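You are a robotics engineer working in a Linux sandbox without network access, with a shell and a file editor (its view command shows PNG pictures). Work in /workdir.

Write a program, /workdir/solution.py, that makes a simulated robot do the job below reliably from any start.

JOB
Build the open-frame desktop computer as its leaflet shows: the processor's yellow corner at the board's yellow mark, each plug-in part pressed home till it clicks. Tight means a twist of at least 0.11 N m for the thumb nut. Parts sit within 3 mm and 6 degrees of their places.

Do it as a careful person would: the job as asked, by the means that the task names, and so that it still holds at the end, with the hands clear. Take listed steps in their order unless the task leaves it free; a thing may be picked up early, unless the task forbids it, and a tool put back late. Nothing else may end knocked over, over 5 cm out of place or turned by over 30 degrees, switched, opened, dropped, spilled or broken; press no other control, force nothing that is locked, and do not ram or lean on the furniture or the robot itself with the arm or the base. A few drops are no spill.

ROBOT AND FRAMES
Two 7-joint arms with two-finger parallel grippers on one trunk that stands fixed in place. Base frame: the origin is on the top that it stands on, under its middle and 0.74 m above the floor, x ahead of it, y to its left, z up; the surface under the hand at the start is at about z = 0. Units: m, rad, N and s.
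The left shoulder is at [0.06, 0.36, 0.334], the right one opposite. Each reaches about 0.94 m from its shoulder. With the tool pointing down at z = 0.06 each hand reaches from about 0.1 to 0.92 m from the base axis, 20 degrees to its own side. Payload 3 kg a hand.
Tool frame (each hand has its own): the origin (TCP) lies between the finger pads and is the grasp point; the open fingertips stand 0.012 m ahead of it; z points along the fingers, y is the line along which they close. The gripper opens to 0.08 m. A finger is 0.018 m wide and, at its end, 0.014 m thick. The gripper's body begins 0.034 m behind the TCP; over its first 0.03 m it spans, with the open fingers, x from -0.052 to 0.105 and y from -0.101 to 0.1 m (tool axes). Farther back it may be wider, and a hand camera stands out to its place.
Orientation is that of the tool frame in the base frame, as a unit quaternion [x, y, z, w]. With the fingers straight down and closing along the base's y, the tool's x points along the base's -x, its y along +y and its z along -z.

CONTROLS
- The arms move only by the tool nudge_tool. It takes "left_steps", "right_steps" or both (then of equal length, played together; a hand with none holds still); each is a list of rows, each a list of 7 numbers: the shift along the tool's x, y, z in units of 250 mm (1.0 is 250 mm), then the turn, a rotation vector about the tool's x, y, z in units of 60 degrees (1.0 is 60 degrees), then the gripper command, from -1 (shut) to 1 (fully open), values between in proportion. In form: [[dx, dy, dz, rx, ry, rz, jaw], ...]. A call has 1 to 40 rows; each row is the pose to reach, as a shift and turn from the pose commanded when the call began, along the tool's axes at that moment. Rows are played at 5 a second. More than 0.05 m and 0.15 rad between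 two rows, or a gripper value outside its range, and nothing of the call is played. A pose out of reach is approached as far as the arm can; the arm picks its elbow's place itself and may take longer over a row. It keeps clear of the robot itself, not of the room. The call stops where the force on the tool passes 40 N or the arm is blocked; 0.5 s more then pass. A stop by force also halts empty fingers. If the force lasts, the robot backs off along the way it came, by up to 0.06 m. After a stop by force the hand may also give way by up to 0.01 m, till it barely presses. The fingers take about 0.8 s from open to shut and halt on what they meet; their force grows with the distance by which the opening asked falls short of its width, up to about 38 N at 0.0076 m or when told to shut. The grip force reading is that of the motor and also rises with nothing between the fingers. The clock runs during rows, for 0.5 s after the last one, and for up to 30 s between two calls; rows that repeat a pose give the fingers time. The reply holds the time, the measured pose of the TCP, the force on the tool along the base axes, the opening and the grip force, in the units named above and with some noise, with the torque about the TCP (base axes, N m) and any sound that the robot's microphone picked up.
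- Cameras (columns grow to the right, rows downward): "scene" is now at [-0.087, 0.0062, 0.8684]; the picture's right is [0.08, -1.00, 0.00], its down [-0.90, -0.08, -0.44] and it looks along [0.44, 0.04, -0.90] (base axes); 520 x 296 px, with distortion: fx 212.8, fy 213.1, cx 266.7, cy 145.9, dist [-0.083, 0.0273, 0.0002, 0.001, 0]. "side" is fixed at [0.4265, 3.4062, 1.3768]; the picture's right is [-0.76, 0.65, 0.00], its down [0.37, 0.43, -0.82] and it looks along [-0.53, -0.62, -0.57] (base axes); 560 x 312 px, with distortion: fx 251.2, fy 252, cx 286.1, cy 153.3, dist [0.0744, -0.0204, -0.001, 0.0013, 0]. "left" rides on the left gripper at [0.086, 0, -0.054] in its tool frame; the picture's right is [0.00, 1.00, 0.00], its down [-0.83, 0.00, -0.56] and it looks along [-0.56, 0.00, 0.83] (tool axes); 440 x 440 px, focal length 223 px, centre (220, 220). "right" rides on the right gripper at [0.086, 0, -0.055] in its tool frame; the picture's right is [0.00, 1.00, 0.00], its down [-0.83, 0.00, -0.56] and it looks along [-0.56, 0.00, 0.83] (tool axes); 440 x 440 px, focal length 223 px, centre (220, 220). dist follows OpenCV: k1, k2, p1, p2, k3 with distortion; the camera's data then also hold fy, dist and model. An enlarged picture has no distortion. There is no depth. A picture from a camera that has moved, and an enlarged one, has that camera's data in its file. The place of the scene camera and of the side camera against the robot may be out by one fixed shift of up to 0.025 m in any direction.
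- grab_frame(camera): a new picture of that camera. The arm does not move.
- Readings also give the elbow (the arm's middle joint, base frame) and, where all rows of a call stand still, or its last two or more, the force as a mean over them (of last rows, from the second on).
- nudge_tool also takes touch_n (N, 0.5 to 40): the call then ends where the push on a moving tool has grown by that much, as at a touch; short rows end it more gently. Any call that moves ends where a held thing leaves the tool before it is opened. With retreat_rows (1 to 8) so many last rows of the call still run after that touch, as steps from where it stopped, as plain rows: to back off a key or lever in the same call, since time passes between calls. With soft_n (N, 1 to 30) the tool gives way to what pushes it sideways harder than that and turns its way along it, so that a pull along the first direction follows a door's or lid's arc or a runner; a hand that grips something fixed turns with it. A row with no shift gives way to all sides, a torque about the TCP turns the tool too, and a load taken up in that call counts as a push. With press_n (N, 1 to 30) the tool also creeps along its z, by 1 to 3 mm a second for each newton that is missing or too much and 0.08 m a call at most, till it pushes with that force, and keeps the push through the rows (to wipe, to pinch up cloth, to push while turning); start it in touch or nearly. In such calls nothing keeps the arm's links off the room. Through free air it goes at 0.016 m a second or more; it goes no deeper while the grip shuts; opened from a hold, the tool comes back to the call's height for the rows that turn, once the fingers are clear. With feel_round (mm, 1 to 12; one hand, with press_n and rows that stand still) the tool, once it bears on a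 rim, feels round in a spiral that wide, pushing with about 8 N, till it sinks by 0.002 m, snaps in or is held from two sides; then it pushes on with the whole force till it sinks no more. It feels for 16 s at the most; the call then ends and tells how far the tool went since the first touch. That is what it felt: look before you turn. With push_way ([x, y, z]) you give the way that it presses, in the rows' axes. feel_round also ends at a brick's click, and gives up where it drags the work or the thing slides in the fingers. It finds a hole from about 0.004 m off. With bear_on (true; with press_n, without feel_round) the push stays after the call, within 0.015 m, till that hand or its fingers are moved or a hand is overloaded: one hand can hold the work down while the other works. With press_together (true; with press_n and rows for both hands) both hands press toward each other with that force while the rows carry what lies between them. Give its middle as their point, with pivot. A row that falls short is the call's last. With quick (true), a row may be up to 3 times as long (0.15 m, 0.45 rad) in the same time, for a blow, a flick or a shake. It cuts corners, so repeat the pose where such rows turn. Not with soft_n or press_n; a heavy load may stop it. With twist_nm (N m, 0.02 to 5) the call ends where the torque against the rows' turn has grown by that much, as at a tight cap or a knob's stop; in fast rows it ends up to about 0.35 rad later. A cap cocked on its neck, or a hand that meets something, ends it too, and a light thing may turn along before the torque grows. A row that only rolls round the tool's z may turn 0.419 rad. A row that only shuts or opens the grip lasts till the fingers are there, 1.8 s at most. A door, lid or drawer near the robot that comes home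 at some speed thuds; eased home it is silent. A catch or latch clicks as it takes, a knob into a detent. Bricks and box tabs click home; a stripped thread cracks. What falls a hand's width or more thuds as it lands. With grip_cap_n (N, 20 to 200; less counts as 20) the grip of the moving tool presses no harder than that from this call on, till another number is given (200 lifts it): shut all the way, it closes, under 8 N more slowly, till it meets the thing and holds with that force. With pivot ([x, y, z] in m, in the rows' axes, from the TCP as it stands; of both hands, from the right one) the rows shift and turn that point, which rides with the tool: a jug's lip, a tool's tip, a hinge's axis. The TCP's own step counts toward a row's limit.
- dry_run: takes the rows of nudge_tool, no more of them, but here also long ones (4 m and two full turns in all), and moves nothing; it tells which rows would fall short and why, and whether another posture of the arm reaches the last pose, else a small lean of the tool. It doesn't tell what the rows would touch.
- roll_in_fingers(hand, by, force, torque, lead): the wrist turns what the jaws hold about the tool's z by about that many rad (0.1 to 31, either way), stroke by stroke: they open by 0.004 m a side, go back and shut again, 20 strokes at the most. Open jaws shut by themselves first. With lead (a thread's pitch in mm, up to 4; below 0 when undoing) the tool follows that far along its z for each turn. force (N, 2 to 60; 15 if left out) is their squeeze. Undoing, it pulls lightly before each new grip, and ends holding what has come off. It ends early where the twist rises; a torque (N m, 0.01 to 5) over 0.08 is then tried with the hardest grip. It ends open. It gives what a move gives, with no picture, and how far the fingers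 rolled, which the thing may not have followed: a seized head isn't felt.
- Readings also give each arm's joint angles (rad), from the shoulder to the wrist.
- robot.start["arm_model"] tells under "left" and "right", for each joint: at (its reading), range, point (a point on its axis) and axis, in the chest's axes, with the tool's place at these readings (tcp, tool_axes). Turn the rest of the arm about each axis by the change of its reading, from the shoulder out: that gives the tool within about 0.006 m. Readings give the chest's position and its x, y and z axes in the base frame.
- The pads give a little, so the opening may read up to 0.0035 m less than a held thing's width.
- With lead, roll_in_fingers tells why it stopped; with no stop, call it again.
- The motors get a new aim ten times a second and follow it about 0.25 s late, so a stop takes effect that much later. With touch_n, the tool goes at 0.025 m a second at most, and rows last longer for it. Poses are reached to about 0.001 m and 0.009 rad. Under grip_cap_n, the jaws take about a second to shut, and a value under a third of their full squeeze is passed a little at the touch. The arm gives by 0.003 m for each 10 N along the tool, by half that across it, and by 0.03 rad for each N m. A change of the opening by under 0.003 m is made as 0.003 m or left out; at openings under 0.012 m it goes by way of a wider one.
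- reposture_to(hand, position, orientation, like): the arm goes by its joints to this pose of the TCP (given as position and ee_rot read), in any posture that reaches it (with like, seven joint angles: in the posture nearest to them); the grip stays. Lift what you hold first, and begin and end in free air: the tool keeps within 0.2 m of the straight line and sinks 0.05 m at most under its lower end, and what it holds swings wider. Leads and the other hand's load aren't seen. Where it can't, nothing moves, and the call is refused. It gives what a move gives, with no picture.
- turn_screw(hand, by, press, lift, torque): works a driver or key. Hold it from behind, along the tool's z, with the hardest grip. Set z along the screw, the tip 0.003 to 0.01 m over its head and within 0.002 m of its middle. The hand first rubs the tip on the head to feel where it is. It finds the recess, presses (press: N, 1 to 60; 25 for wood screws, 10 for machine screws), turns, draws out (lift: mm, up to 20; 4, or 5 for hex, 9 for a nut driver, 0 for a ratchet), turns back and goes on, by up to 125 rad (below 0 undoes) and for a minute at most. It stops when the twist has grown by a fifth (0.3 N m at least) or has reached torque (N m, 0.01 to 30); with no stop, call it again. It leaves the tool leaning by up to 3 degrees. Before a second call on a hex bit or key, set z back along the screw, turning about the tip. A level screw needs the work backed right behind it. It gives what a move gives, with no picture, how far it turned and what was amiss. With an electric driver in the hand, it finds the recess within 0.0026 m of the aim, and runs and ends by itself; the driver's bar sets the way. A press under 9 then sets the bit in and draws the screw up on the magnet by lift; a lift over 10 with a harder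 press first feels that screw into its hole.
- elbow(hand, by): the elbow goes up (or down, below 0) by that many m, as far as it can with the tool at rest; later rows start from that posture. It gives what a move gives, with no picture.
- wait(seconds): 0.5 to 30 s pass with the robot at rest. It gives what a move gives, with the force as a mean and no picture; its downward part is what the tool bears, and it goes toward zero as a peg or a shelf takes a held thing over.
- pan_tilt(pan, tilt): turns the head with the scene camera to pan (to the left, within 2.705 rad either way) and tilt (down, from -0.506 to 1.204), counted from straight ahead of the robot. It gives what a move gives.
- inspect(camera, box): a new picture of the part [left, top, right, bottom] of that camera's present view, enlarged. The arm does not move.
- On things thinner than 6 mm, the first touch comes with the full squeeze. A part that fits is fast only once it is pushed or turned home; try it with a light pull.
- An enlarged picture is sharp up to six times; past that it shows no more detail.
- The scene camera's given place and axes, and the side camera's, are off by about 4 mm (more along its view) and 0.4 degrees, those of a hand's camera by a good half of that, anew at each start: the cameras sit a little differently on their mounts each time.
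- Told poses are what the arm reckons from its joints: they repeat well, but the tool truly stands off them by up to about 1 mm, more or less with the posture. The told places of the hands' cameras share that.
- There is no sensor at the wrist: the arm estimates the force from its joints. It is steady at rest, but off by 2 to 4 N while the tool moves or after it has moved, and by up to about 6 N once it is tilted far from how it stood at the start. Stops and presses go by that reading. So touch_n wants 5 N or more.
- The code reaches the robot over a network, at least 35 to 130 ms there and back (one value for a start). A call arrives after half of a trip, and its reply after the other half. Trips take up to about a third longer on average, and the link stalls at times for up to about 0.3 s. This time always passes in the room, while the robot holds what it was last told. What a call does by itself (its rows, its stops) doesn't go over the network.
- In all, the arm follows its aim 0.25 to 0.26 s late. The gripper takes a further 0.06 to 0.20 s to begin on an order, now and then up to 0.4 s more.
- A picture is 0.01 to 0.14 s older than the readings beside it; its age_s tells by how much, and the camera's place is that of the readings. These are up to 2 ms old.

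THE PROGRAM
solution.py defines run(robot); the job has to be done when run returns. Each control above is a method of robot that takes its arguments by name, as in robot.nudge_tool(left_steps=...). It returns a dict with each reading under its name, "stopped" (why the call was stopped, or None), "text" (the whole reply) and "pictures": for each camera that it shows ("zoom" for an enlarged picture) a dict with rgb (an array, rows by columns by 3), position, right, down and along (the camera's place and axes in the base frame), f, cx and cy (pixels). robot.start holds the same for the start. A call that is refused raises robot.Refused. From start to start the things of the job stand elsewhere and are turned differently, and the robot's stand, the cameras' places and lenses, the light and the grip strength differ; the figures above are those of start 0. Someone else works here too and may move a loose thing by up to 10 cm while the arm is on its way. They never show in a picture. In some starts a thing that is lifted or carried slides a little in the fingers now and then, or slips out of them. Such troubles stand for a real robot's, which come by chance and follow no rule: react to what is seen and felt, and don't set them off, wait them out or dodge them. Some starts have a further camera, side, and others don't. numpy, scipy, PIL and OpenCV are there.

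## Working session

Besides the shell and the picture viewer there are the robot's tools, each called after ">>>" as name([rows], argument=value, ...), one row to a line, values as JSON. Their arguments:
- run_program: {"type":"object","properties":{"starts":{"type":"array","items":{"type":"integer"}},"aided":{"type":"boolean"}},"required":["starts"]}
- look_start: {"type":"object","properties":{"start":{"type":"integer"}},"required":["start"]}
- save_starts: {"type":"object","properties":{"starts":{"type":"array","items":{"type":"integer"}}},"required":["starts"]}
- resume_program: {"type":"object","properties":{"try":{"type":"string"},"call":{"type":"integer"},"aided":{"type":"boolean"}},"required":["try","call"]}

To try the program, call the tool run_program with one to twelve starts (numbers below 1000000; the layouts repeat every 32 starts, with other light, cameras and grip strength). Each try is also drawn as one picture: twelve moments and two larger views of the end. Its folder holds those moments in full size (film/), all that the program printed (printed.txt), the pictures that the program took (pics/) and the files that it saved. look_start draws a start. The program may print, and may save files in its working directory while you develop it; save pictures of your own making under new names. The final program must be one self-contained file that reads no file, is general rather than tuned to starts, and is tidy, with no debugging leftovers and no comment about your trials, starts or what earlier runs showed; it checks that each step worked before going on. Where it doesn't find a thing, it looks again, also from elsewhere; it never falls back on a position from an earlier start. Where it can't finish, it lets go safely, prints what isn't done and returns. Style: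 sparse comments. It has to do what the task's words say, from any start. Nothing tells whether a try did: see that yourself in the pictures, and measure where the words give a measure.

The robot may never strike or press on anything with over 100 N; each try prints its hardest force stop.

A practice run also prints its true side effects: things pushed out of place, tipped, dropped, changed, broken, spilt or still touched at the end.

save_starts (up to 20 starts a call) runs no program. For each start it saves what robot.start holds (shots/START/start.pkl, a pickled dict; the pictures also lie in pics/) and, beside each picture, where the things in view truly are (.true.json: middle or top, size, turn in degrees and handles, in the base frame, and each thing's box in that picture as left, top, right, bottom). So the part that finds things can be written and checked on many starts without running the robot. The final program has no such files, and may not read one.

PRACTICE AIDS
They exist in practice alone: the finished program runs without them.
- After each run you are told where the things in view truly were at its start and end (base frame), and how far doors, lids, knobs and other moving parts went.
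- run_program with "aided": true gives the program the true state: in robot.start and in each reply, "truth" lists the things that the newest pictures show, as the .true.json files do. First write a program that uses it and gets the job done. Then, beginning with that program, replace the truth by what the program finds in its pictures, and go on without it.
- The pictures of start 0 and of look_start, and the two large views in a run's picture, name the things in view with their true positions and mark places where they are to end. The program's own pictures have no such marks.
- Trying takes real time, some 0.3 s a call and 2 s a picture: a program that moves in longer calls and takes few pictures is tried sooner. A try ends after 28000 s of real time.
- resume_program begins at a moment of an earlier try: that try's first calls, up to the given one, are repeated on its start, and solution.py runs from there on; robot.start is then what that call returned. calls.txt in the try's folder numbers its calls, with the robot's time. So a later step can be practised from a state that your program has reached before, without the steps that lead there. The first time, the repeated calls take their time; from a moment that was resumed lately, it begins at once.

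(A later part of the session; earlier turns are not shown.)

```bash
cd /workdir && cat dev/p0_base.py dev/p1_fit.py
```

```text
"""Builds the open-frame desktop computer. Lengths are in mm, angles in degrees unless named otherwise."""
import contextlib
import functools
import itertools

import cv2
import numpy as np
from scipy.ndimage import median_filter, percentile_filter
from scipy.spatial import ConvexHull
from scipy.spatial.transform import Rotation

norm = np.linalg.norm


class Trouble(Exception):
    pass


class Lost(Exception):
    """The part at hand is not where it was thought to be."""


# ---------------------------------------------------------------- poses

def pose(x=0.0, y=0.0, z=0.0, rx=0.0, ry=0.0, rz=0.0):
    T = np.eye(4)
    T[:3, :3] = Rotation.from_euler('xyz', [rx, ry, rz], degrees=True).as_matrix()
    T[:3, 3] = x, y, z
    return T


def twist(v):
    T = np.eye(4)
    T[:3, :3] = Rotation.from_rotvec(v[3:], degrees=True).as_matrix()
    T[:3, 3] = v[:3]
    return T


def untwist(T):
    return np.r_[T[:3, 3], Rotation.from_matrix(T[:3, :3]).as_rotvec(degrees=True)]


def inv(T):
    S = np.eye(4)
    S[:3, :3] = T[:3, :3].T
    S[:3, 3] = -T[:3, :3].T @ T[:3, 3]
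    return S


def rigid(T):
    return twist(untwist(T))


def apply(T, P):
    return np.asarray(P, float) @ T[:3, :3].T + T[:3, 3]


def shifted(T, x=0.0, y=0.0, z=0.0):
    return pose(x, y, z) @ T


def turned(T, about, **angles):
    return pose(*about, **angles) @ pose(*-np.asarray(about)) @ T


def yaw_of(T):
    return np.degrees(np.arctan2(T[1, 0], T[0, 0]))


def tilt_of(T):
    return np.degrees(np.arccos(np.clip(T[2, 2], -1, 1)))


def wrap(angle, period=360.0):
    return (angle + period / 2) % period - period / 2


def unit(v):
    return v / np.maximum(norm(v, axis=-1, keepdims=True), 1e-9)


def gap(A, B):
    d = untwist(inv(A) @ B)
    return norm(d[:3]), norm(d[3:])


def near(A, B, shift, turn):
    return bool((np.array(gap(A, B)) < (shift, turn)).all())


# ---------------------------------------------------------------- shapes and their fit to pictures

def features(rgb):
    c = np.log(np.asarray(rgb, np.float32) + 12)
    r, g, b = c[..., 0], c[..., 1], c[..., 2]
    return np.stack([0.3 * r + 0.5 * g + 0.2 * b, r - g, 0.5 * (r + g) - b], -1)


# Tones as `features` gives them: brightness, red against green, yellow against blue.
PAINT = dict(
    any=None, table=(4.78, 0.02, 0.06), frame=(3.97, 0, -0.05), stripe=(4.75, 0.58, 0.68), pcb=(4.25, -0.38, 0.08),
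    gold=(4.7, 0.22, 0.7), cream=(5.15, 0.03, 0.13), black=(4.0, 0, 0.02), steel=(5.0, 0.03, 0.08),
    red=(4.15, 1.3, 0.8), teal=(4.2, -1.15, -0.48), orange=(4.9, 0.62, 0.87), purple=(4.4, 0.7, -0.5),
    yellow=(5.1, 0.25, 1.15), rack=(4.75, 0.32, 0.61), white=(5.38, 0.03, 0.09), blue=(4.1, -0.35, -0.6),
    green=(4.6, -0.8, 0.25), fins=(4.8, 0.03, 0.08), mouth=None, finger=None)
PAINTS = list(PAINT)
TONES = np.array([c or (0, 0, 0) for c in PAINT.values()])
KNOWN = np.array([c is not None for c in PAINT.values()])
TELLING = KNOWN & np.array([p != 'steel' for p in PAINTS])
TABLE, GOLD, FINS = (PAINTS.index(p) for p in ('table', 'gold', 'fins'))
PALE = np.array([p in ('cream', 'white') for p in PAINTS])
HALO = 1.0  # pixels by which blur may swell or shrink an outline


class Solid:
    """A convex body. Edges blunter than `crease` degrees count only where they are its outline."""

    def __init__(self, points, paint, crease=40.0, weight=1.0):
        self.points = np.asarray(points, float)
        self.paint, self.crease, self.weight = paint, crease, weight
        hull = ConvexHull(self.points)
        planes = hull.equations
        self.planes = planes[np.unique(planes.round(5), axis=0, return_index=True)[1]]
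        self.edges = []
        for i, (corners, others) in enumerate(zip(hull.simplices, hull.neighbors)):
            for k, j in enumerate(others):
                if j > i and planes[i, :3] @ planes[j, :3] < 0.99999:
                    self.edges.append((*self.points[np.delete(corners, k)], planes[i, :3], planes[j, :3]))

    def moved(self, T):
        return Solid(apply(T, self.points), self.paint, self.crease, self.weight)


def box(x0, x1, y0, y1, z0, z1, paint, bevel=0.0, **more):
    corners = np.array(list(itertools.product((x0, x1), (y0, y1), (z0, z1))), float)
    if not bevel:
        return Solid(corners, paint, **more)
    inward = np.sign(corners.mean(0) - corners) * bevel
    return Solid(np.vstack([corners + inward * m for m in 1 - np.eye(3)]), paint, crease=80.0, **more)


def prism(outline, z0, z1, paint, **more):
    return Solid([(x, y, z) for x, y in outline for z in (z0, z1)], paint, **more)


def circle(x, y, r, n=24):
    a = np.arange(n) * 2 * np.pi / n
    return np.c_[x + r * np.cos(a), y + r * np.sin(a)]


def lathe(x, y, profile, paint, n=24, **more):
    return Solid([(*p, z) for r, z in profile for p in circle(x, y, r, n)], paint, **more)


def disc(x, y, r, z, paint, n=24, **more):
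    return prism(circle(x, y, r, n), z - 0.02, z, paint, **more)


def rounded(x0, x1, y0, y1, r):
    return np.vstack([circle(x, y, r, 16) for x in (x0 + r, x1 - r) for y in (y0 + r, y1 - r)])


class Shape:
    def __init__(self, solids, step=2.0):
        self.solids = list(solids)
        self.planes = np.vstack([s.planes for s in self.solids])
        self.first = np.cumsum([0] + [len(s.planes) for s in self.solids])
        self.paint = np.array([PAINTS.index(s.paint) for s in self.solids])
        self.middles = np.array([s.points.mean(0) for s in self.solids])
        self.radii = np.array([norm(s.points - m, axis=1).max() for s, m in zip(self.solids, self.middles)])
        self.points = np.vstack([s.points for s in self.solids])
        self.middle, self.half = (self.points.min(0) + self.points.max(0)) / 2, np.ptp(self.points, axis=0) / 2
        self.radius = norm(self.points - self.middle, axis=1).max()
        rows = []
        for i, s in enumerate(self.solids):
            for a, b, n1, n2 in s.edges:
                length = norm(b - a)
                if length > 0.25 and s.weight:
                    n = max(1, round(length / step))
                    sharp = n1 @ n2 < np.cos(np.radians(s.crease))
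                    share = s.weight * min(1.0, 1.5 * length / n / step)
                    rows += [np.r_[a + (b - a) * (k + 0.5) / n, (b - a) / length, n1, n2, sharp, share, i]
                             for k in range(n)]
        self.samples = np.array(rows).reshape(-1, 15)
        self.edges = self.samples[:, :3].T.copy()

    def distance(self, P):
        """A lower bound on each point's distance; below zero inside."""
        heights = self.planes[:, :3] @ P.T + self.planes[:, 3:]
        if len(P) < 60:
            return np.maximum.reduceat(heights, self.first[:-1]).min(0)
        return np.min([heights[a:b].max(0) for a, b in zip(self.first, self.first[1:])], 0)

    def cast(self, eye, rays):
        """Distance, paint and face normal of the first hit of each unit ray."""
        far = np.full(len(rays), np.inf)
        paint, normal = np.zeros(len(rays), int), np.zeros((len(rays), 3))
        to = self.middles - eye
        near = (to * to).sum(1) - (rays @ to.T) ** 2 < self.radii ** 2
        for i in np.flatnonzero(near.any(0)):
            ids = np.flatnonzero(near[:, i])
            planes = self.planes[self.first[i]:self.first[i + 1]]
            slope = rays[ids] @ planes[:, :3].T
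            t = -(planes[:, :3] @ eye + planes[:, 3]) / np.where(np.abs(slope) < 1e-9, 1e-9, slope)
            entry = np.where(slope < -1e-9, t, -np.inf)
            face, enter = entry.argmax(1), entry.max(1)
            hit = (enter < np.where(slope >= -1e-9, t, np.inf).min(1)) & (enter > 0) & (enter < far[ids])
            far[ids[hit]], paint[ids[hit]], normal[ids[hit]] = enter[hit], self.paint[i], planes[face[hit], :3]
        return far, paint, normal


class View:
    """A picture with its camera's pose T, and the (shape, pose) pairs known to stand in it."""

    def __init__(self, picture, T, others=()):
        self.rgb = np.ascontiguousarray(picture['rgb'], np.uint8)
        self.f, self.c = picture['f'], np.array([picture['cx'], picture['cy']]) - 0.5
        self.T, self.others, self.moving, self.close = T, list(others), {}, False
        self.size = np.array(self.rgb.shape[1::-1])
        self.blurred = {}

    def tones(self, blur):
        if blur not in self.blurred:
            self.blurred[blur] = features(cv2.GaussianBlur(self.rgb.astype(np.float32), (0, 0), blur))
        return self.blurred[blur]

    def project(self, P):
        Q = apply(inv(self.T), P)
        return Q[..., :2] / np.maximum(Q[..., 2:], 1.0) * self.f + self.c

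    def rays(self, uv):
        xy = (np.asarray(uv, float) - self.c) / self.f
        return unit(np.concatenate([xy, np.ones_like(xy[..., :1])], -1) @ self.T[:3, :3].T)

    def on_level(self, uv, z):
        rays = self.rays(uv)
        return self.T[:3, 3] + rays * ((z - self.T[2, 3]) / np.minimum(rays[..., 2:], -1e-3))

    def inside(self, uv, margin=2.0):
        return ((uv >= margin) & (uv <= self.size - 1 - margin)).all(-1)

    def sample(self, uv, blur=0.8):
        flat = uv.reshape(-1, 2).astype(np.float32)
        grid = np.vstack([flat, np.zeros((256 - len(flat) % 256, 2), np.float32)]).reshape(-1, 256, 2)
        out = cv2.remap(self.tones(blur), grid, None, cv2.INTER_LINEAR, borderMode=cv2.BORDER_REPLICATE)
        return out.reshape(-1, 3)[:len(flat)].reshape(*uv.shape[:-1], 3)

    def cast(self, uv, things):
        rays = self.rays(uv)
        far, paint = np.full(len(rays), np.inf), np.zeros(len(rays), int)
        normal, which = np.zeros((len(rays), 3)), np.full(len(rays), -1)
        for i, (shape, T) in enumerate(things):
            d, p, n = shape.cast(apply(inv(T), self.T[:3, 3]), rays @ T[:3, :3])
            hit = d < far
            far[hit], paint[hit], normal[hit], which[hit] = d[hit], p[hit], n[hit] @ T[:3, :3].T, i
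        return far, paint, normal, which


class Outline:
    """The edges that a shape at pose T shows in a view, with the change of tone expected across each."""

    def __init__(self, shape, T, view, ground='any', most=900):
        s = shape.samples
        sight = apply(inv(T), view.T[:3, 3]) - s[:, :3]
        a, b = (s[:, 6:9] * sight).sum(1) > 0, (s[:, 9:12] * sight).sum(1) > 0
        keep = ((a != b) | (a & b & (s[:, 12] > 0))) & view.inside(view.project(apply(T, s[:, :3])), 4)
        s = s[keep]
        if len(s) > most:
            s = s[np.random.default_rng(0).choice(len(s), most, replace=False)]
        P = apply(T, s[:, :3])
        uv = view.project(P)
        along = view.project(apply(T, s[:, :3] + s[:, 3:6])) - uv
        across = unit(along) @ np.array([[0.0, 1.0], [-1.0, 0.0]])
        far = norm(P - view.T[:3, 3], axis=1)
        aside = np.maximum(0.8, 0.15 * view.f / far)[:, None] * across
        things = [(shape, T)] + view.others
        (d1, p1, n1, w1), (d2, p2, n2, w2) = (view.cast(uv + k * aside, things) for k in (-1, 1))
        slack = 1.0 + 4 * far / view.f
        own = ((w1 == 0) & (d1 < far + 3 * slack)) | ((w2 == 0) & (d2 < far + 3 * slack))
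        seen = own & (view.cast(uv, things)[0] > far - 0.6) & (np.minimum(d1, d2) > far - 3 * slack)
        p1, p2 = (np.where(w < 0, PAINTS.index(ground), p) for p, w in ((p1, w1), (p2, w2)))
        flush = (p1 == p2) & ((n1 * n2).sum(1) > 0.9)
        keep = seen & ~flush & (norm(along, axis=1) > 0.3 * view.f / far)
        change = (TONES[p2] - TONES[p1]) * (KNOWN[p1] & KNOWN[p2])[:, None]
        change[:, 0] *= (PALE[p1] | PALE[p2]) & (np.abs(change[:, 0]) > 0.7)
        self.view, self.points, self.uv, self.across = view, s[keep, :3], uv[keep], across[keep]
        self.change = (unit(change) * (norm(change, axis=1) > 0.3)[:, None])[keep]
        self.glare = ((p2 == GOLD) * 1.0 - (p1 == GOLD))[keep, None]
        self.weight = (s[:, 13] * np.where(p1 == p2, 0.35, 1.0))[keep]
        if view.close and keep.any():
            evened = self.weight / ((self.across @ self.across.T) ** 8 @ self.weight + 6) ** 0.7
            self.weight = evened * self.weight.sum() / evened.sum()
        self.scale = (view.f / far)[keep]
        self.outward = ((w1 == 0) * 1.0 - (w2 == 0))[keep]
        self.samples = s[keep]  #dbg

    def strength(self, step):
        """How well changes of tone `step` (samples, places, 3) pass for these edges."""
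        size = norm(step, axis=-1)
        agree = (step * self.change[:, None]).sum(-1) / (size + 1e-6)
        agree = np.where(self.glare * step[..., 0] > 0.8 * size, np.maximum(agree, 0.3), agree)
        signed = self.change.any(1)[:, None]
        return size * np.where(signed, np.clip(0.45 + agree, 0, 1), 1.0)

    def profile(self, reach, stride):
        k = np.arange(-reach - 1, reach + 2) * stride
        tones = self.view.sample(self.uv[:, None] + k[:, None] * self.across[:, None], round(0.7 * stride, 1))
        return self.strength(tones[:, 2:] - tones[:, :-2])

    def slopes(self, T, axes):
        """Pixels that each edge moves across itself per mm or degree of a twist in the frame `axes`."""
        P = apply(inv(axes) @ T, self.points)
        return np.stack([((self.view.project(apply(axes @ twist(0.05 * e), P)) - self.uv) * self.across).sum(1)
                         for e in np.eye(6)], 1) / 0.05


def soft(strength):
    return strength ** 2 / (strength ** 2 + 0.12 ** 2)


def peaks(outline, reach, stride):
    r = outline.profile(reach + 1, stride)
    left, mid, right = r[:, :-2], r[:, 1:-1], r[:, 2:]
    k = np.arange(-reach, reach + 1)
    value = np.where((mid >= left) & (mid > right), mid / (mid + 0.25) * np.exp(-(k / reach) ** 2), 0)
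    i, j = np.arange(len(r)), value.argmax(1)
    a, b, c = left[i, j], mid[i, j], right[i, j]
    return (k[j] + 0.5 * (c - a) / np.maximum(2 * b - a - c, 1e-6)) * stride, soft(b) * (value[i, j] > 0)


class Fit:
    def __init__(self, T, score, count):
        self.T, self.score = T, score * count / (count + 4)


def refine(shape, T, views, free, ground='any', frame=None, reach=(1.5, 0.8, 0.5, 0.4)):
    """Least-squares fit of the edges. `free`: how far the pose may be off along the six axes of `frame`."""
    free = np.maximum(np.r_[free, HALO], 1e-4)
    local = pose(*shape.middle) if frame is None else inv(T) @ frame
    total, score, count = np.zeros(7), 0.0, 0.0
    for span in reach:
        outlines = [o for o in (Outline(shape, T, v, ground) for v in views) if len(o.uv) > 3]
        if not outlines:
            return Fit(T, 0.0, 0.0)
        axes, rows = T @ local, []
        for o in outlines:
            pixels = max(2.0, span * np.median(o.scale))
            stride = max(1.0, round(pixels / 6))
            offset, found = peaks(o, int(np.ceil(pixels / stride)), stride)
            trust = np.full(len(o.uv), min(1.0, 100 / o.weight.sum()) / (0.4 * max(1.0, span * np.median(o.scale))) ** 2)
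            rows.append(np.c_[o.slopes(T, axes), o.outward, offset, found, o.weight, trust, np.full(len(o.uv), pixels)])
        rows = np.vstack(rows)
        J, (offset, found, weight, trust, pixels) = rows[:, :7], rows[:, 7:].T
        step = np.zeros(7)
        for width in (1.0, 0.6, 0.4, 0.3, 0.3):
            w = trust * weight * found / (1 + ((offset - J @ step) / (width * pixels)) ** 2) ** 2
            step = np.linalg.solve(J.T * w @ J + np.diag(free ** -2.0), J.T * w @ offset - total / free ** 2)
        T, total[:6] = rigid(axes @ twist(step[:6]) @ inv(local)), total[:6] + step[:6]
        good = found * np.exp(-((offset - J @ step) / (0.6 * pixels)) ** 2)
        score, count = (weight * good).sum() / weight.sum(), weight.sum()
    return Fit(T, score, count)


def scan(shape, T, views, shifts, ground='any', grain=1.0, most=300):
    """Scores the shape at pose T moved by each of `shifts`; `grain` is their spacing."""
    total, count = np.zeros(len(shifts)), 8.0
    for view in views:
        o = Outline(shape, T, view, ground, most)
        if len(o.uv) < 4:
            continue
        stride = max(1.0, round(0.6 * grain * np.median(o.scale)))
        uv = view.project(apply(T, o.points)[:, None] + shifts)
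        a, b = (view.sample(uv + k * stride * o.across[:, None], round(0.7 * stride, 1)) for k in (-1, 1))
        total += o.weight @ (soft(0.6 * o.strength(b - a)) * view.inside(uv))
        count += o.weight.sum()
    return total / count


def off_colour(shape, T, views):
    """How far the hues on the shape's faces are from their paints."""
    errors = []
    for view in views:
        corners = view.project(apply(T, shape.points))
        uv = np.random.default_rng(0).uniform(corners.min(0), corners.max(0), (2500, 2))
        uv = uv[view.inside(uv)]
        _, paint, _, which = view.cast(uv, [(shape, T)] + view.others)
        for p in np.unique(paint[(which == 0) & KNOWN[paint]]):
            seen = uv[(which == 0) & (paint == p)]
            if len(seen) > 10:
                errors.append(norm(np.median(view.sample(seen), 0)[1:] - TONES[p, 1:]))
    return np.mean(errors or [1.0])


def grid(spans, grain):
    return np.array(list(itertools.product(*(np.arange(-round(s / grain), round(s / grain) + 1) * grain
                                             for s in spans))))


def search(shape, guesses, views, shifts, free, ground='any', grain=1.0, frame=None, tries=3):
    """Tries each guess at each shift and refines the best few."""
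    ranked = []
    for T in guesses:
        scores = scan(shape, T, views, shifts, ground, grain)
        for _ in range(max(1, tries // len(guesses))):
            best = shifts[scores.argmax()]
            ranked.append((scores.max(), shifted(T, *best)))
            scores[norm(shifts[:, :2] - best[:2], axis=1) < 1.5 * grain] = 0
    ranked.sort(key=lambda pair: -pair[0])
    reach = tuple(r for r in (4.0, 2.5) if r < 1.6 * grain) + (1.5, 0.8, 0.5, 0.4)
    fits = [refine(shape, T, views, free, ground, frame, reach) for score, T in ranked[:tries]
            if score >= ranked[0][0] - abs(ranked[0][0]) / 2]
    return max(fits, key=lambda fit: fit.score)
```

```bash
cd /workdir && cat dev/p2_find.py dev/p2_parts.py
```

```text
# ---------------------------------------------------------------- finding parts in a picture

def paint_distance(tones, paint):
    """Squared distance from a paint, which may look paler or stronger, and darker or brighter, than it is."""
    hue, grey = TONES[paint, 1:] - TONES[TABLE, 1:], tones[..., 1:3] - TONES[TABLE, 1:]
    strong = norm(hue)
    share = np.clip(grey @ hue / (strong ** 2 + 1e-6), 0.5, 1.3)
    off = norm(grey - share[..., None] * hue, axis=-1) / (0.1 + 0.12 * strong)
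    glare = (tones[..., 0] > 5.25) & (paint == GOLD)
    return np.minimum(np.where(glare, 1.0, 9.0),
                      off ** 2 + ((tones[..., 0] - TONES[paint, 0]) / (0.3 + 0.45 * min(strong, 1.0))) ** 2)


def likeness(tones, paint, under):
    """From -1 to 1: is this tone rather the paint, or what would be seen there without it?"""
    if paint == FINS:
        return np.clip(np.minimum(2 * np.log(tones[..., 3] / 1.7), 3 - 0.5 * paint_distance(tones, paint)), -1, 1)
    other = np.zeros(tones.shape[:-1])
    for p in np.unique(under):
        other = np.where(under == p, paint_distance(tones, p), other)
    return np.clip((np.minimum(other, 6.0) - paint_distance(tones, paint)) / 4, -1, 1)


class Sight:
    """A view with the light taken out, judged by the things known to be in it."""

    def __init__(self, view):
        self.view = view
        u, v = np.meshgrid(*(np.arange(2, n, 5.0) for n in view.size))
        uv = np.stack([u, v], -1)
        far, paint, _, which = view.cast(uv.reshape(-1, 2), view.others)
        self.far, self.under = far.reshape(u.shape), np.where(which < 0, TABLE, paint).reshape(u.shape)
        light = view.sample(uv, 1.5) - TONES[self.under]
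        self.light = np.stack([median_filter(light[..., k], 27, mode='mirror') for k in range(3)], -1)
        cast = np.median(light[..., 1:], (0, 1))
        self.light[..., 1:] = self.light[..., 1:].clip(cast - 0.15, cast + 0.15)
        rough = cv2.GaussianBlur(np.abs(view.tones(0.6)[..., 0] - view.tones(2.0)[..., 0]), (0, 0), 2.0)[2::5, 2::5]
        self.rough = (rough + 1e-3) / (percentile_filter(rough, 20, 27, mode='mirror') + 2e-3)

    def cell(self, uv):
        j, i = np.moveaxis(np.clip(np.round((uv - 2) / 5).astype(int), 0, np.array(self.under.shape[::-1]) - 1), -1, 0)
        return i, j

    def at(self, uv):
        i, j = self.cell(uv)
        return np.concatenate([self.view.sample(uv) - self.light[i, j], self.rough[i, j, None]], -1), self.under[i, j]

    def painted(self, shape, T):
        """How well the faces of the shape at pose T show their paints, and what share of it is in sight."""
        corners = self.view.project(apply(T, shape.points))
        uv = np.random.default_rng(0).uniform(corners.min(0), corners.max(0), (900, 2))
        whole = (self.view.cast(uv, [(shape, T)])[3] == 0).sum()
        uv = uv[self.view.inside(uv)]
        _, paint, normal, which = self.view.cast(uv, [(shape, T)] + self.view.others)
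        tones, under = self.at(uv)
        weight = (which == 0) * (0.3 + np.maximum(normal[:, 2], 0))
        total, count = 0.0, 1e-6
        for p in np.unique(paint[(which == 0) & TELLING[paint]]):
            w = weight * (paint == p)
            total += w @ likeness(tones, p, under) / np.sqrt(w.sum())
            count += np.sqrt(w.sum())
        return total / count, (which == 0).sum() / (whole + 1)


class TopView:
    """A picture redrawn as a map of the bench, on which outlines are looked for."""
    LEVEL = 10.0

    def __init__(self, sight, grain, bounds):
        self.sight, self.grain, view = sight, grain, sight.view
        corners = view.on_level(np.array([(0, 0), (0, 1), (1, 0), (1, 1)]) * view.size, self.LEVEL)[:, :2]
        self.origin = np.maximum(corners.min(0), bounds[0])
        counts = np.maximum((np.minimum(corners.max(0), bounds[1]) - self.origin) // grain, 4).astype(int)
        x, y = np.meshgrid(*(np.arange(2 * n) * grain / 2 for n in counts), indexing='ij')
        uv = view.project(np.stack([x + self.origin[0], y + self.origin[1], 0 * x + self.LEVEL], -1))
        self.seen = view.inside(uv)[::2, ::2]
        self.tones, self.under = sight.at(uv[::2, ::2])
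        dx, dy = np.gradient(cv2.GaussianBlur(view.sample(uv), (0, 0), 0.7), axis=(0, 1))
        steps = [soft(2 * norm(dx * np.cos(a) + dy * np.sin(a), axis=-1)) for a in np.arange(8, dtype=np.float32) * np.pi / 8]
        self.layers = {k: self.seen * cv2.dilate(steps[k] - 0.6 * steps[k - 4], np.ones((3, 3)))[::2, ::2] for k in range(8)}

    def layer(self, key):
        if key not in self.layers:
            self.layers[key] = (self.seen * likeness(self.tones, PAINTS.index(key), self.under)).astype(np.float32)
        return self.layers[key]

    def matches(self, part, rest, most):
        """The best few poses of the part as it lies that way up, each with a score."""
        T, points, angles, paints, weights = stencil(part, rest)
        eye = self.sight.view.T[:3, 3]
        flat = points[:, :2] * ((eye[2] - self.LEVEL) / (eye[2] - points[:, 2:])) / self.grain
        pad = int(norm(flat, axis=1).max()) + 2
        layers = {key: np.pad(self.layer(key), pad) for key in [*range(8), *set(paints)]}
        span = 360 / max(1, part.turns) if abs(rest[2, 2]) > 0.9 else 360
        count = 1 if part.turns == 0 and abs(rest[2, 2]) > 0.9 else int(np.clip(pad * 2.6, 24, 90) * span / 360)
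        (n, m), scores = self.seen.shape, []
        for yaw in np.arange(count) * span / count:
            keys = np.round((angles + yaw) / 22.5).astype(int) % 8
            total = np.zeros((n, m), np.float32)
            for (i, j), key, w in zip(np.round(flat @ pose(rz=yaw)[:2, :2].T).astype(int) + pad, [*keys, *paints], weights):
                total += w * layers[key][i:i + n, j:j + m]
            scores.append(total)
        best, turn = np.max(scores, 0), np.argmax(scores, 0)
        tops = np.argwhere((best >= cv2.dilate(best, np.ones((7, 7)))) & self.seen)
        found = []
        for i, j in sorted(tops, key=lambda ij: -best[ij[0], ij[1]])[:most]:
            spot = np.r_[self.origin + self.grain * np.array([i, j]), self.LEVEL]
            spot = eye + (spot - eye) * (eye[2] - np.median(points[:, 2])) / (eye[2] - self.LEVEL)
            found.append((best[i, j], pose(spot[0], spot[1], rz=turn[i, j] * span / count) @ T))
        return found


def level_under(point, things):
    down = np.array([[0.0, 0.0, -1.0]])
    drops = [shape.cast(apply(inv(T), (point[0], point[1], 900)), down @ T[:3, :3])[0][0] for shape, T in things]
    return 900 - min(drops + [900])


def spot(top, part, rests):
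    """Places where the part seems to lie in one of these ways, as (score, pose)."""
    sight, view, found = top.sight, top.sight.view, []
    for rest in rests:
        for match, T in top.matches(part, rest, 4 if part.turns else 8):
            middle, eye = apply(T, part.shape.middle), view.T[:3, 3]
            level = level_under(middle, view.others)
            if match < 0.42 or level > 16:
                continue
            T = shifted(T, *((eye - middle) * level / (eye[2] - middle[2])))
            spin = 5 if part.turns or abs(rest[2, 2]) < 0.9 else 0
            fit = refine(part.shape, T, [view], (3, 3, 2, 1, 1, spin), 'table', pose(*apply(T, part.shape.middle)),
                         top.grain * np.array([1.5, 1.0, 0.7, 0.6]))
            paints, share = sight.painted(part.shape, fit.T)
            if share > 0.45:
                middle, height = apply(fit.T, part.shape.middle), apply(T, part.shape.middle)[2]
                middle = eye + (middle - eye) * (eye[2] - height) / (eye[2] - middle[2])
                T = pose(*middle, rz=yaw_of(fit.T @ inv(T))) @ pose(*-apply(T, part.shape.middle)) @ T
                found.append((0.5 * match + (0.4 * fit.score + 0.15 * paints) * share, T))
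    return sorted(found, key=lambda pair: -pair[0])


def laid(part, rest):
    points = apply(rest, part.shape.points)
    low, high = points.min(0), points.max(0)
    return shifted(rest, -(low[0] + high[0]) / 2, -(low[1] + high[1]) / 2, -low[2])


def stencil(part, rest):
    """Edge points with their directions and face points with their paints, as seen from straight above."""
    T, rng = laid(part, rest), np.random.default_rng(1)
    f = 200 * 2000 / part.radius
    view = View(dict(rgb=np.zeros((440, 440, 3)), f=f, cx=220, cy=220), pose(0.1, 0.1, 2000, rx=180))
    outline = Outline(part.shape, T, view, 'table', 3000)
    edges = np.searchsorted(np.cumsum(outline.weight), (np.arange(56) + 0.5) / 56 * outline.weight.sum())
    uv = rng.uniform(20, 420, (3000, 2))
    far, paint, _, which = view.cast(uv, [(part.shape, T)])
    faces, shares = [], []
    for p in np.unique(paint[(which == 0) & TELLING[paint]]):
        ids = np.flatnonzero((paint == p) & (which == 0))
        faces += list(ids[:round(0.4 * np.sqrt(len(ids)))])
    points = np.vstack([apply(T, outline.points[edges]), view.T[:3, 3] + view.rays(uv[faces]) * far[faces, None]])
    angles = np.degrees(np.arctan2(-outline.across[edges, 1], outline.across[edges, 0]))
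    weights = np.r_[np.full(56, 1 / 56), np.full(len(faces), 0.5 / max(1, len(faces)))].astype(np.float32)
    return T, points, angles, [PAINTS[p] for p in paint[faces]], weights


# ---------------------------------------------------------------- the parts
# Each has its origin under its middle, with x to the right, y to the rear and z up as the leaflet draws it.

SIGNS = list(itertools.product((-1, 1), (-1, 1)))
UPRIGHT, UPSIDE_DOWN = [pose()], [pose(rx=180)]
ON_X, ON_Y = [pose(ry=90), pose(ry=-90)], [pose(rx=90), pose(rx=-90)]
ANY_WAY = UPRIGHT + UPSIDE_DOWN + ON_X + ON_Y
FLIPS, QUARTERS = [pose(rx=180), pose(ry=180), pose(rz=180)], [pose(rz=90), pose(rz=180), pose(rz=270)]
STUDS = [(76 * x, 76 * y) for x, y in SIGNS]
BOARD_ON_STAND = 23.0


class Part:
    """`body`: the box to grip; `turns`: its symmetry about z (0 if round); `rests`: how it is laid out;
    `rivals`: turns about its middle that leave it looking nearly the same."""

    def __init__(self, name, solids, body=None, turns=1, rests=UPRIGHT, rivals=(), step=1.5):
        self.name, self.shape, self.turns = name, Shape(solids, step), turns
        self.body = None if body is None else np.reshape(body, (3, 2)).astype(float)
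        self.rests = list(rests)
        self.rivals = [pose(*self.shape.middle) @ turn @ pose(*-self.shape.middle) for turn in rivals]
        self.radius = self.shape.radius

    def balls(self, T):
        """Balls that cover the part at pose T."""
        counts = np.ceil(self.shape.half / 14).astype(int)
        cell = self.shape.half / counts
        middles = list(itertools.product(*((2 * np.arange(n) + 1 - n) * c for n, c in zip(counts, cell))))
        return np.c_[apply(T, self.shape.middle + middles), np.full(len(middles), norm(cell))]


def overturned(part):
    return pose(*part.shape.middle, rx=180) @ pose(*-part.shape.middle)


def block(x, y, a, b, z0, z1, paint, **more):
    return box(x - a, x + a, y - b, y + b, z0, z1, paint, **more)


def socket(x, y, a, b, top, wall, paint, foot=0.0):
    return [block(x, y, a, b, foot, top, paint), block(x, y, a - wall, b - wall, top, top + 0.02, 'mouth')]


def ring(r, height, paint):
    return [lathe(0, 0, [(r - 0.5, 0), (r, 0.5), (r, height - 0.5), (r - 0.5, height)], paint, 32, crease=50),
            disc(0, 0, 2.8, height + 0.03, 'mouth', 20, weight=0.4), disc(0, 0, 2.8, -0.01, 'mouth', 20, weight=0.4)]


def corner_mark(x, y, z):
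    return prism([(x, y), (x + 12, y), (x, y + 12)], z, z + 0.05, 'yellow')


def board_solids():
    solids = [block(0, 0, 85, 85, -3, 0, 'pcb'), box(-85, -60.3, -51.2, 56, -0.5, 30, 'steel', bevel=0.6),
              block(-14, -47, 43, 10.7, 0, 3, 'black'), block(-10, 12, 23.75, 23.75, 0, 3, 'black'),
              block(-10, 12, 17.1, 17.1, 0, 3.05, 'gold'), corner_mark(-41.35, -19.33, 0)]
    solids += [disc(x, y, 5.5, 0.03, 'gold') for x, y in STUDS]
    for row in [(-36, 73, 13.4, 3.7, 7, 1.6, 'black'), (4, 73, 9.15, 5.4, 12, 1.8, 'steel'),
                (35, 4, 3.5, 66, 7.4, 1.55, 'black'), (56, 4, 3.5, 66, 7.4, 1.55, 'black'),
                (77, 4, 6.5, 27, 12, 1.85, 'cream'), (76, -46, 5.35, 7.9, 9, 1.6, 'black'),
                (-11, -71, 45, 3.9, 11.5, 2.1, 'cream')]:
        solids += socket(*row)
    for a, b in SIGNS:
        solids += [block(-10 + 22.85 * a, 12 + 18.05 * b, 1.45, 6.25, 3, 5.9, 'steel'),
                   block(-10 + 18.05 * a, 12 + 22.85 * b, 6.25, 1.45, 3, 5.9, 'steel'),
                   block(-14 + 38.2 * a, -47 + 12.15 * b, 6.1, 0.85, 0, 7.3, 'black')]
    for a in (-1, 1):
        solids += [block(-14 + 43.05 * a, -47, 1.25, 13, 0, 7.3, 'black'),
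                   lathe(-10, 12 + 36.5 * a, [(1.8, 0), (1.8, 17), (0.8, 19)], 'gold', 12)]
    for y in range(-12, 44, 11):
        solids += [block(-52.4, y, 3.25, 3.25, 0, 6, 'frame'), lathe(-45, y, [(2.5, 0), (2.5, 5.7)], 'steel', 12)]
    return solids


def holder_solids():
    solids = [prism(rounded(-115, 115, -117.5, 117.5, 6), 0, 8, 'rack')]
    for x, y, a, b, top in [(-88, 35, 6.5, 68.5, 15), (-50, 35, 6.5, 68.5, 15), (-5, 60, 8.8, 29.3, 18),
                            (85, 73, 15.4, 6, 14), (85, 25, 11.4, 7.5, 18), (0, -97.3, 59.5, 3.4, 19.5)]:
        solids.append(block(x, y, a, b, 8, top, 'rack'))
    return solids + socket(35, -12, 8, 10.4, 15.5, 5.2, 'rack', 8) + socket(-20, -85, 47.5, 6.7, 17, 5.4, 'rack', 8)


LEAFLET = Part('leaflet', [block(0, 148.5, 210, 148.5, -2, 0, 'white').moved(pose(rx=63))], step=6)
MAT = Part('mat', [box(-620, 630, -900, 0, -2, 0, 'table')], step=6)
FOOTING = Part('robot', [
    lathe(0, 0, [(54, 0), (54, 20), (44, 70)], 'frame'), box(-80, 68, -30, 30, 60, 135, 'black')] + [
    solid.moved(pose(60, y)) for y in (-360, 360) for solid in (
        prism([(14, -96), (14, 96), (-140, -74), (-140, 74)], 0, 16, 'white'),
        Solid([(*p, z) for x, r, z in ((0, 74, 0), (0, 74, 30), (0, 57, 140), (-90, 66, 0), (-90, 60, 95))
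               for p in circle(x, 0, r)], 'white'),
        lathe(0, 0, [(58, 140), (58, 333)], 'white'))], step=5)
FRAME = Part('frame', [prism(rounded(-107.1, 107.1, -107.1, 107.1, 11.6), 1.6, 11.9, 'frame'),
                       box(-100.4, 100.4, -105.3, -97.4, 12, 12.2, 'stripe')]
             + [lathe(x, y, [(2.1, 12), (2.1, 36.7), (1.05, 38.2)], 'white', 16) for x, y in STUDS], step=2)
STUD = Part('stud', [lathe(0, 0, [(2.1, 0), (2.1, 7.7), (1.05, 9.2)], 'white')], step=0.5)
HOLDER = Part('card holder', holder_solids(), step=2.5)
PAD = Part('processor block', [block(0, 0, 16, 26, 0, 14, 'white', bevel=0.6)], (-16, 16, -26, 26, 0, 14), rivals=FLIPS)
REST = Part('board rest', [block(0, 0, 60, 60, 0, 20, 'white', weight=0.01)])
BOARD = Part('main board', board_solids(), (-85, -60.3, -51.2, 56, 7, 30))
SPACER = Part('spacer', ring(6, 14, 'gold'), (-6, 6, -6, 6, 0, 14), 0, step=0.7)
NUT = Part('thumb nut', ring(7.95, 10, 'red'), (-8, 8, -8, 8, 0, 10), 0, step=0.7)
DRIVE = Part('drive', [block(0, 0, 40, 9.9, 0, 2.1, 'black'), block(0, 0, 40, 9.8, 2.1, 9, 'teal')]
             + [block(0, 4.5 * k, 40, 0.78, 9, 12.8, 'teal') for k in range(-2, 3)],
             (-40, 40, -10, 10, 0, 12.8), 2)
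PROCESSOR = Part('processor', [block(0, 0, 20, 20, 0, 1.4, 'pcb'), block(0, 0, 16.5, 16.5, 1.4, 4.5, 'steel', bevel=0.35),
                               block(0, 0, 19.9, 19.9, -0.02, 0, 'green', weight=0), corner_mark(-15, -15, 4.5)],
                 (-16.5, 16.5, -16.5, 16.5, 1.4, 4.5), rivals=QUARTERS, step=1)
STICK = Part('boot stick', [block(0, 0, 6, 2.3, 0, 10, 'steel'), block(0, 0, 9, 4, 9.5, 41.8, 'yellow', bevel=1.2)],
             (-9, 9, -4, 4, 11, 42), 2, rivals=FLIPS[:1], step=1)
WIRELESS = Part('wireless card', [block(0, 0, 10.5, 0.8, 0, 4, 'gold'), block(0, 0, 10.5, 0.8, 4, 32, 'green'),
                                  box(-9.4, 9.4, -3.1, -0.8, 9, 28, 'steel')],
                (-10.4, 10.4, -3.2, 0.8, 8, 32), rivals=FLIPS, step=1)
SINK = Part('heat sink', [block(3.06 * k, 0, 0.55, 28, 11, 34, 'fins', weight=1.0 if abs(k) == 9 else 0.25)
                          for k in range(-9, 10)]
            + [block(0, 0, 28, 28, 7.9, 11, 'fins'), block(0, 0, 27.9, 27.9, 7.85, 7.9, 'steel', weight=0),
               block(0, 0, 17.7, 17.7, 0, 4.4, 'orange'), block(0, 0, 8, 42.5, 4.4, 7.4, 'steel')]
            + [disc(0, y, 2.75, z, 'mouth', 16) for y in (-36.5, 36.5) for z in (4.39, 7.43)]
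            + [lathe(23.5 * a, 23.5 * b, [(1.4, 34), (1.4, 39), (1, 40)], 'steel', 12) for a, b in SIGNS],
            (-28, 28, -28, 28, 8, 34), 2)
FAN = Part('fan', [block(0, 0, 28, 28, 0, 14, 'orange'), disc(0, 0, 25.8, 14.03, 'black', 48),
                   disc(0, 0, 25.8, -0.01, 'black', 48), block(0, 0, 26, 1.5, -0.1, 0, 'orange'), block(0, 0, 1.5, 26, -0.1, 0, 'orange')]
           + [disc(23.5 * a, 23.5 * b, 2.1, z, 'mouth', 12) for a, b in SIGNS for z in (14.03, -0.01)],
           (-28, 28, -28, 28, 0, 14), 4)
MEMORY = Part('memory module', [block(0, 0, 0.7, 63, 0, 4, 'gold'), block(0, 0, 0.7, 63, 4, 7, 'pcb'),
                                block(0, 0, 3, 66.5, 6.3, 33.8, 'red'), box(-3.25, 3.25, 29.8, 62.3, 27, 34, 'white')],
              (-3, 3, -66, 66, 7, 33.7), rivals=FLIPS)
POWER = Part('power module', [block(0, 0, 3.4, 24, 0, 11, 'black'), block(0, 0, 4.5, 25, 10.5, 40, 'purple', bevel=0.6)],
             (-4.5, 4.5, -25, 25, 11, 40), 2, rivals=FLIPS[:1])
BUTTON = Part('power button', [block(0, 0, 2.45, 5, 0, 8, 'black'), block(0, 0, 7.9, 7.9, 7.9, 24, 'white', bevel=0.8),
                               lathe(0, 0, [(5.4, 24), (5.4, 25.5)], 'green')],
              (-8, 8, -8, 8, 8, 24), 2, ON_X[:1] + ON_Y[:1], QUARTERS[:1], step=0.8)
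CARD = Part('graphics card', [box(-58, 92, -0.8, 1.8, 9, 66, 'black'), block(0, 0, 42, 0.8, 4.2, 9, 'black'),
                              box(-42, -31.1, -0.8, 0.8, 0, 4.2, 'gold'), box(-28.9, 42, -0.8, 0.8, 0, 4.2, 'gold'),
                              box(-54, 90, -17, -0.8, 11, 65.5, 'blue', bevel=0.8), box(-59.3, -58, -17, 1.8, 9, 70, 'steel')],
            (-54, 90, -17, 1.8, 9, 66), 1, ON_Y[:1])

DRAB = CARD, SINK, BUTTON, PAD  # their colours tell little
IN_HOLDER = [(MEMORY, pose(-88, 35, 9)), (MEMORY, pose(-50, 35, 9)), (POWER, pose(-5, 60, 9)),
             (STICK, pose(85, 25, 9)), (WIRELESS, pose(85, 73, 9))]
STOCKED = Part('card holder', HOLDER.shape.solids + [s.moved(T) for part, T in IN_HOLDER for s in part.shape.solids], step=2.5)
```

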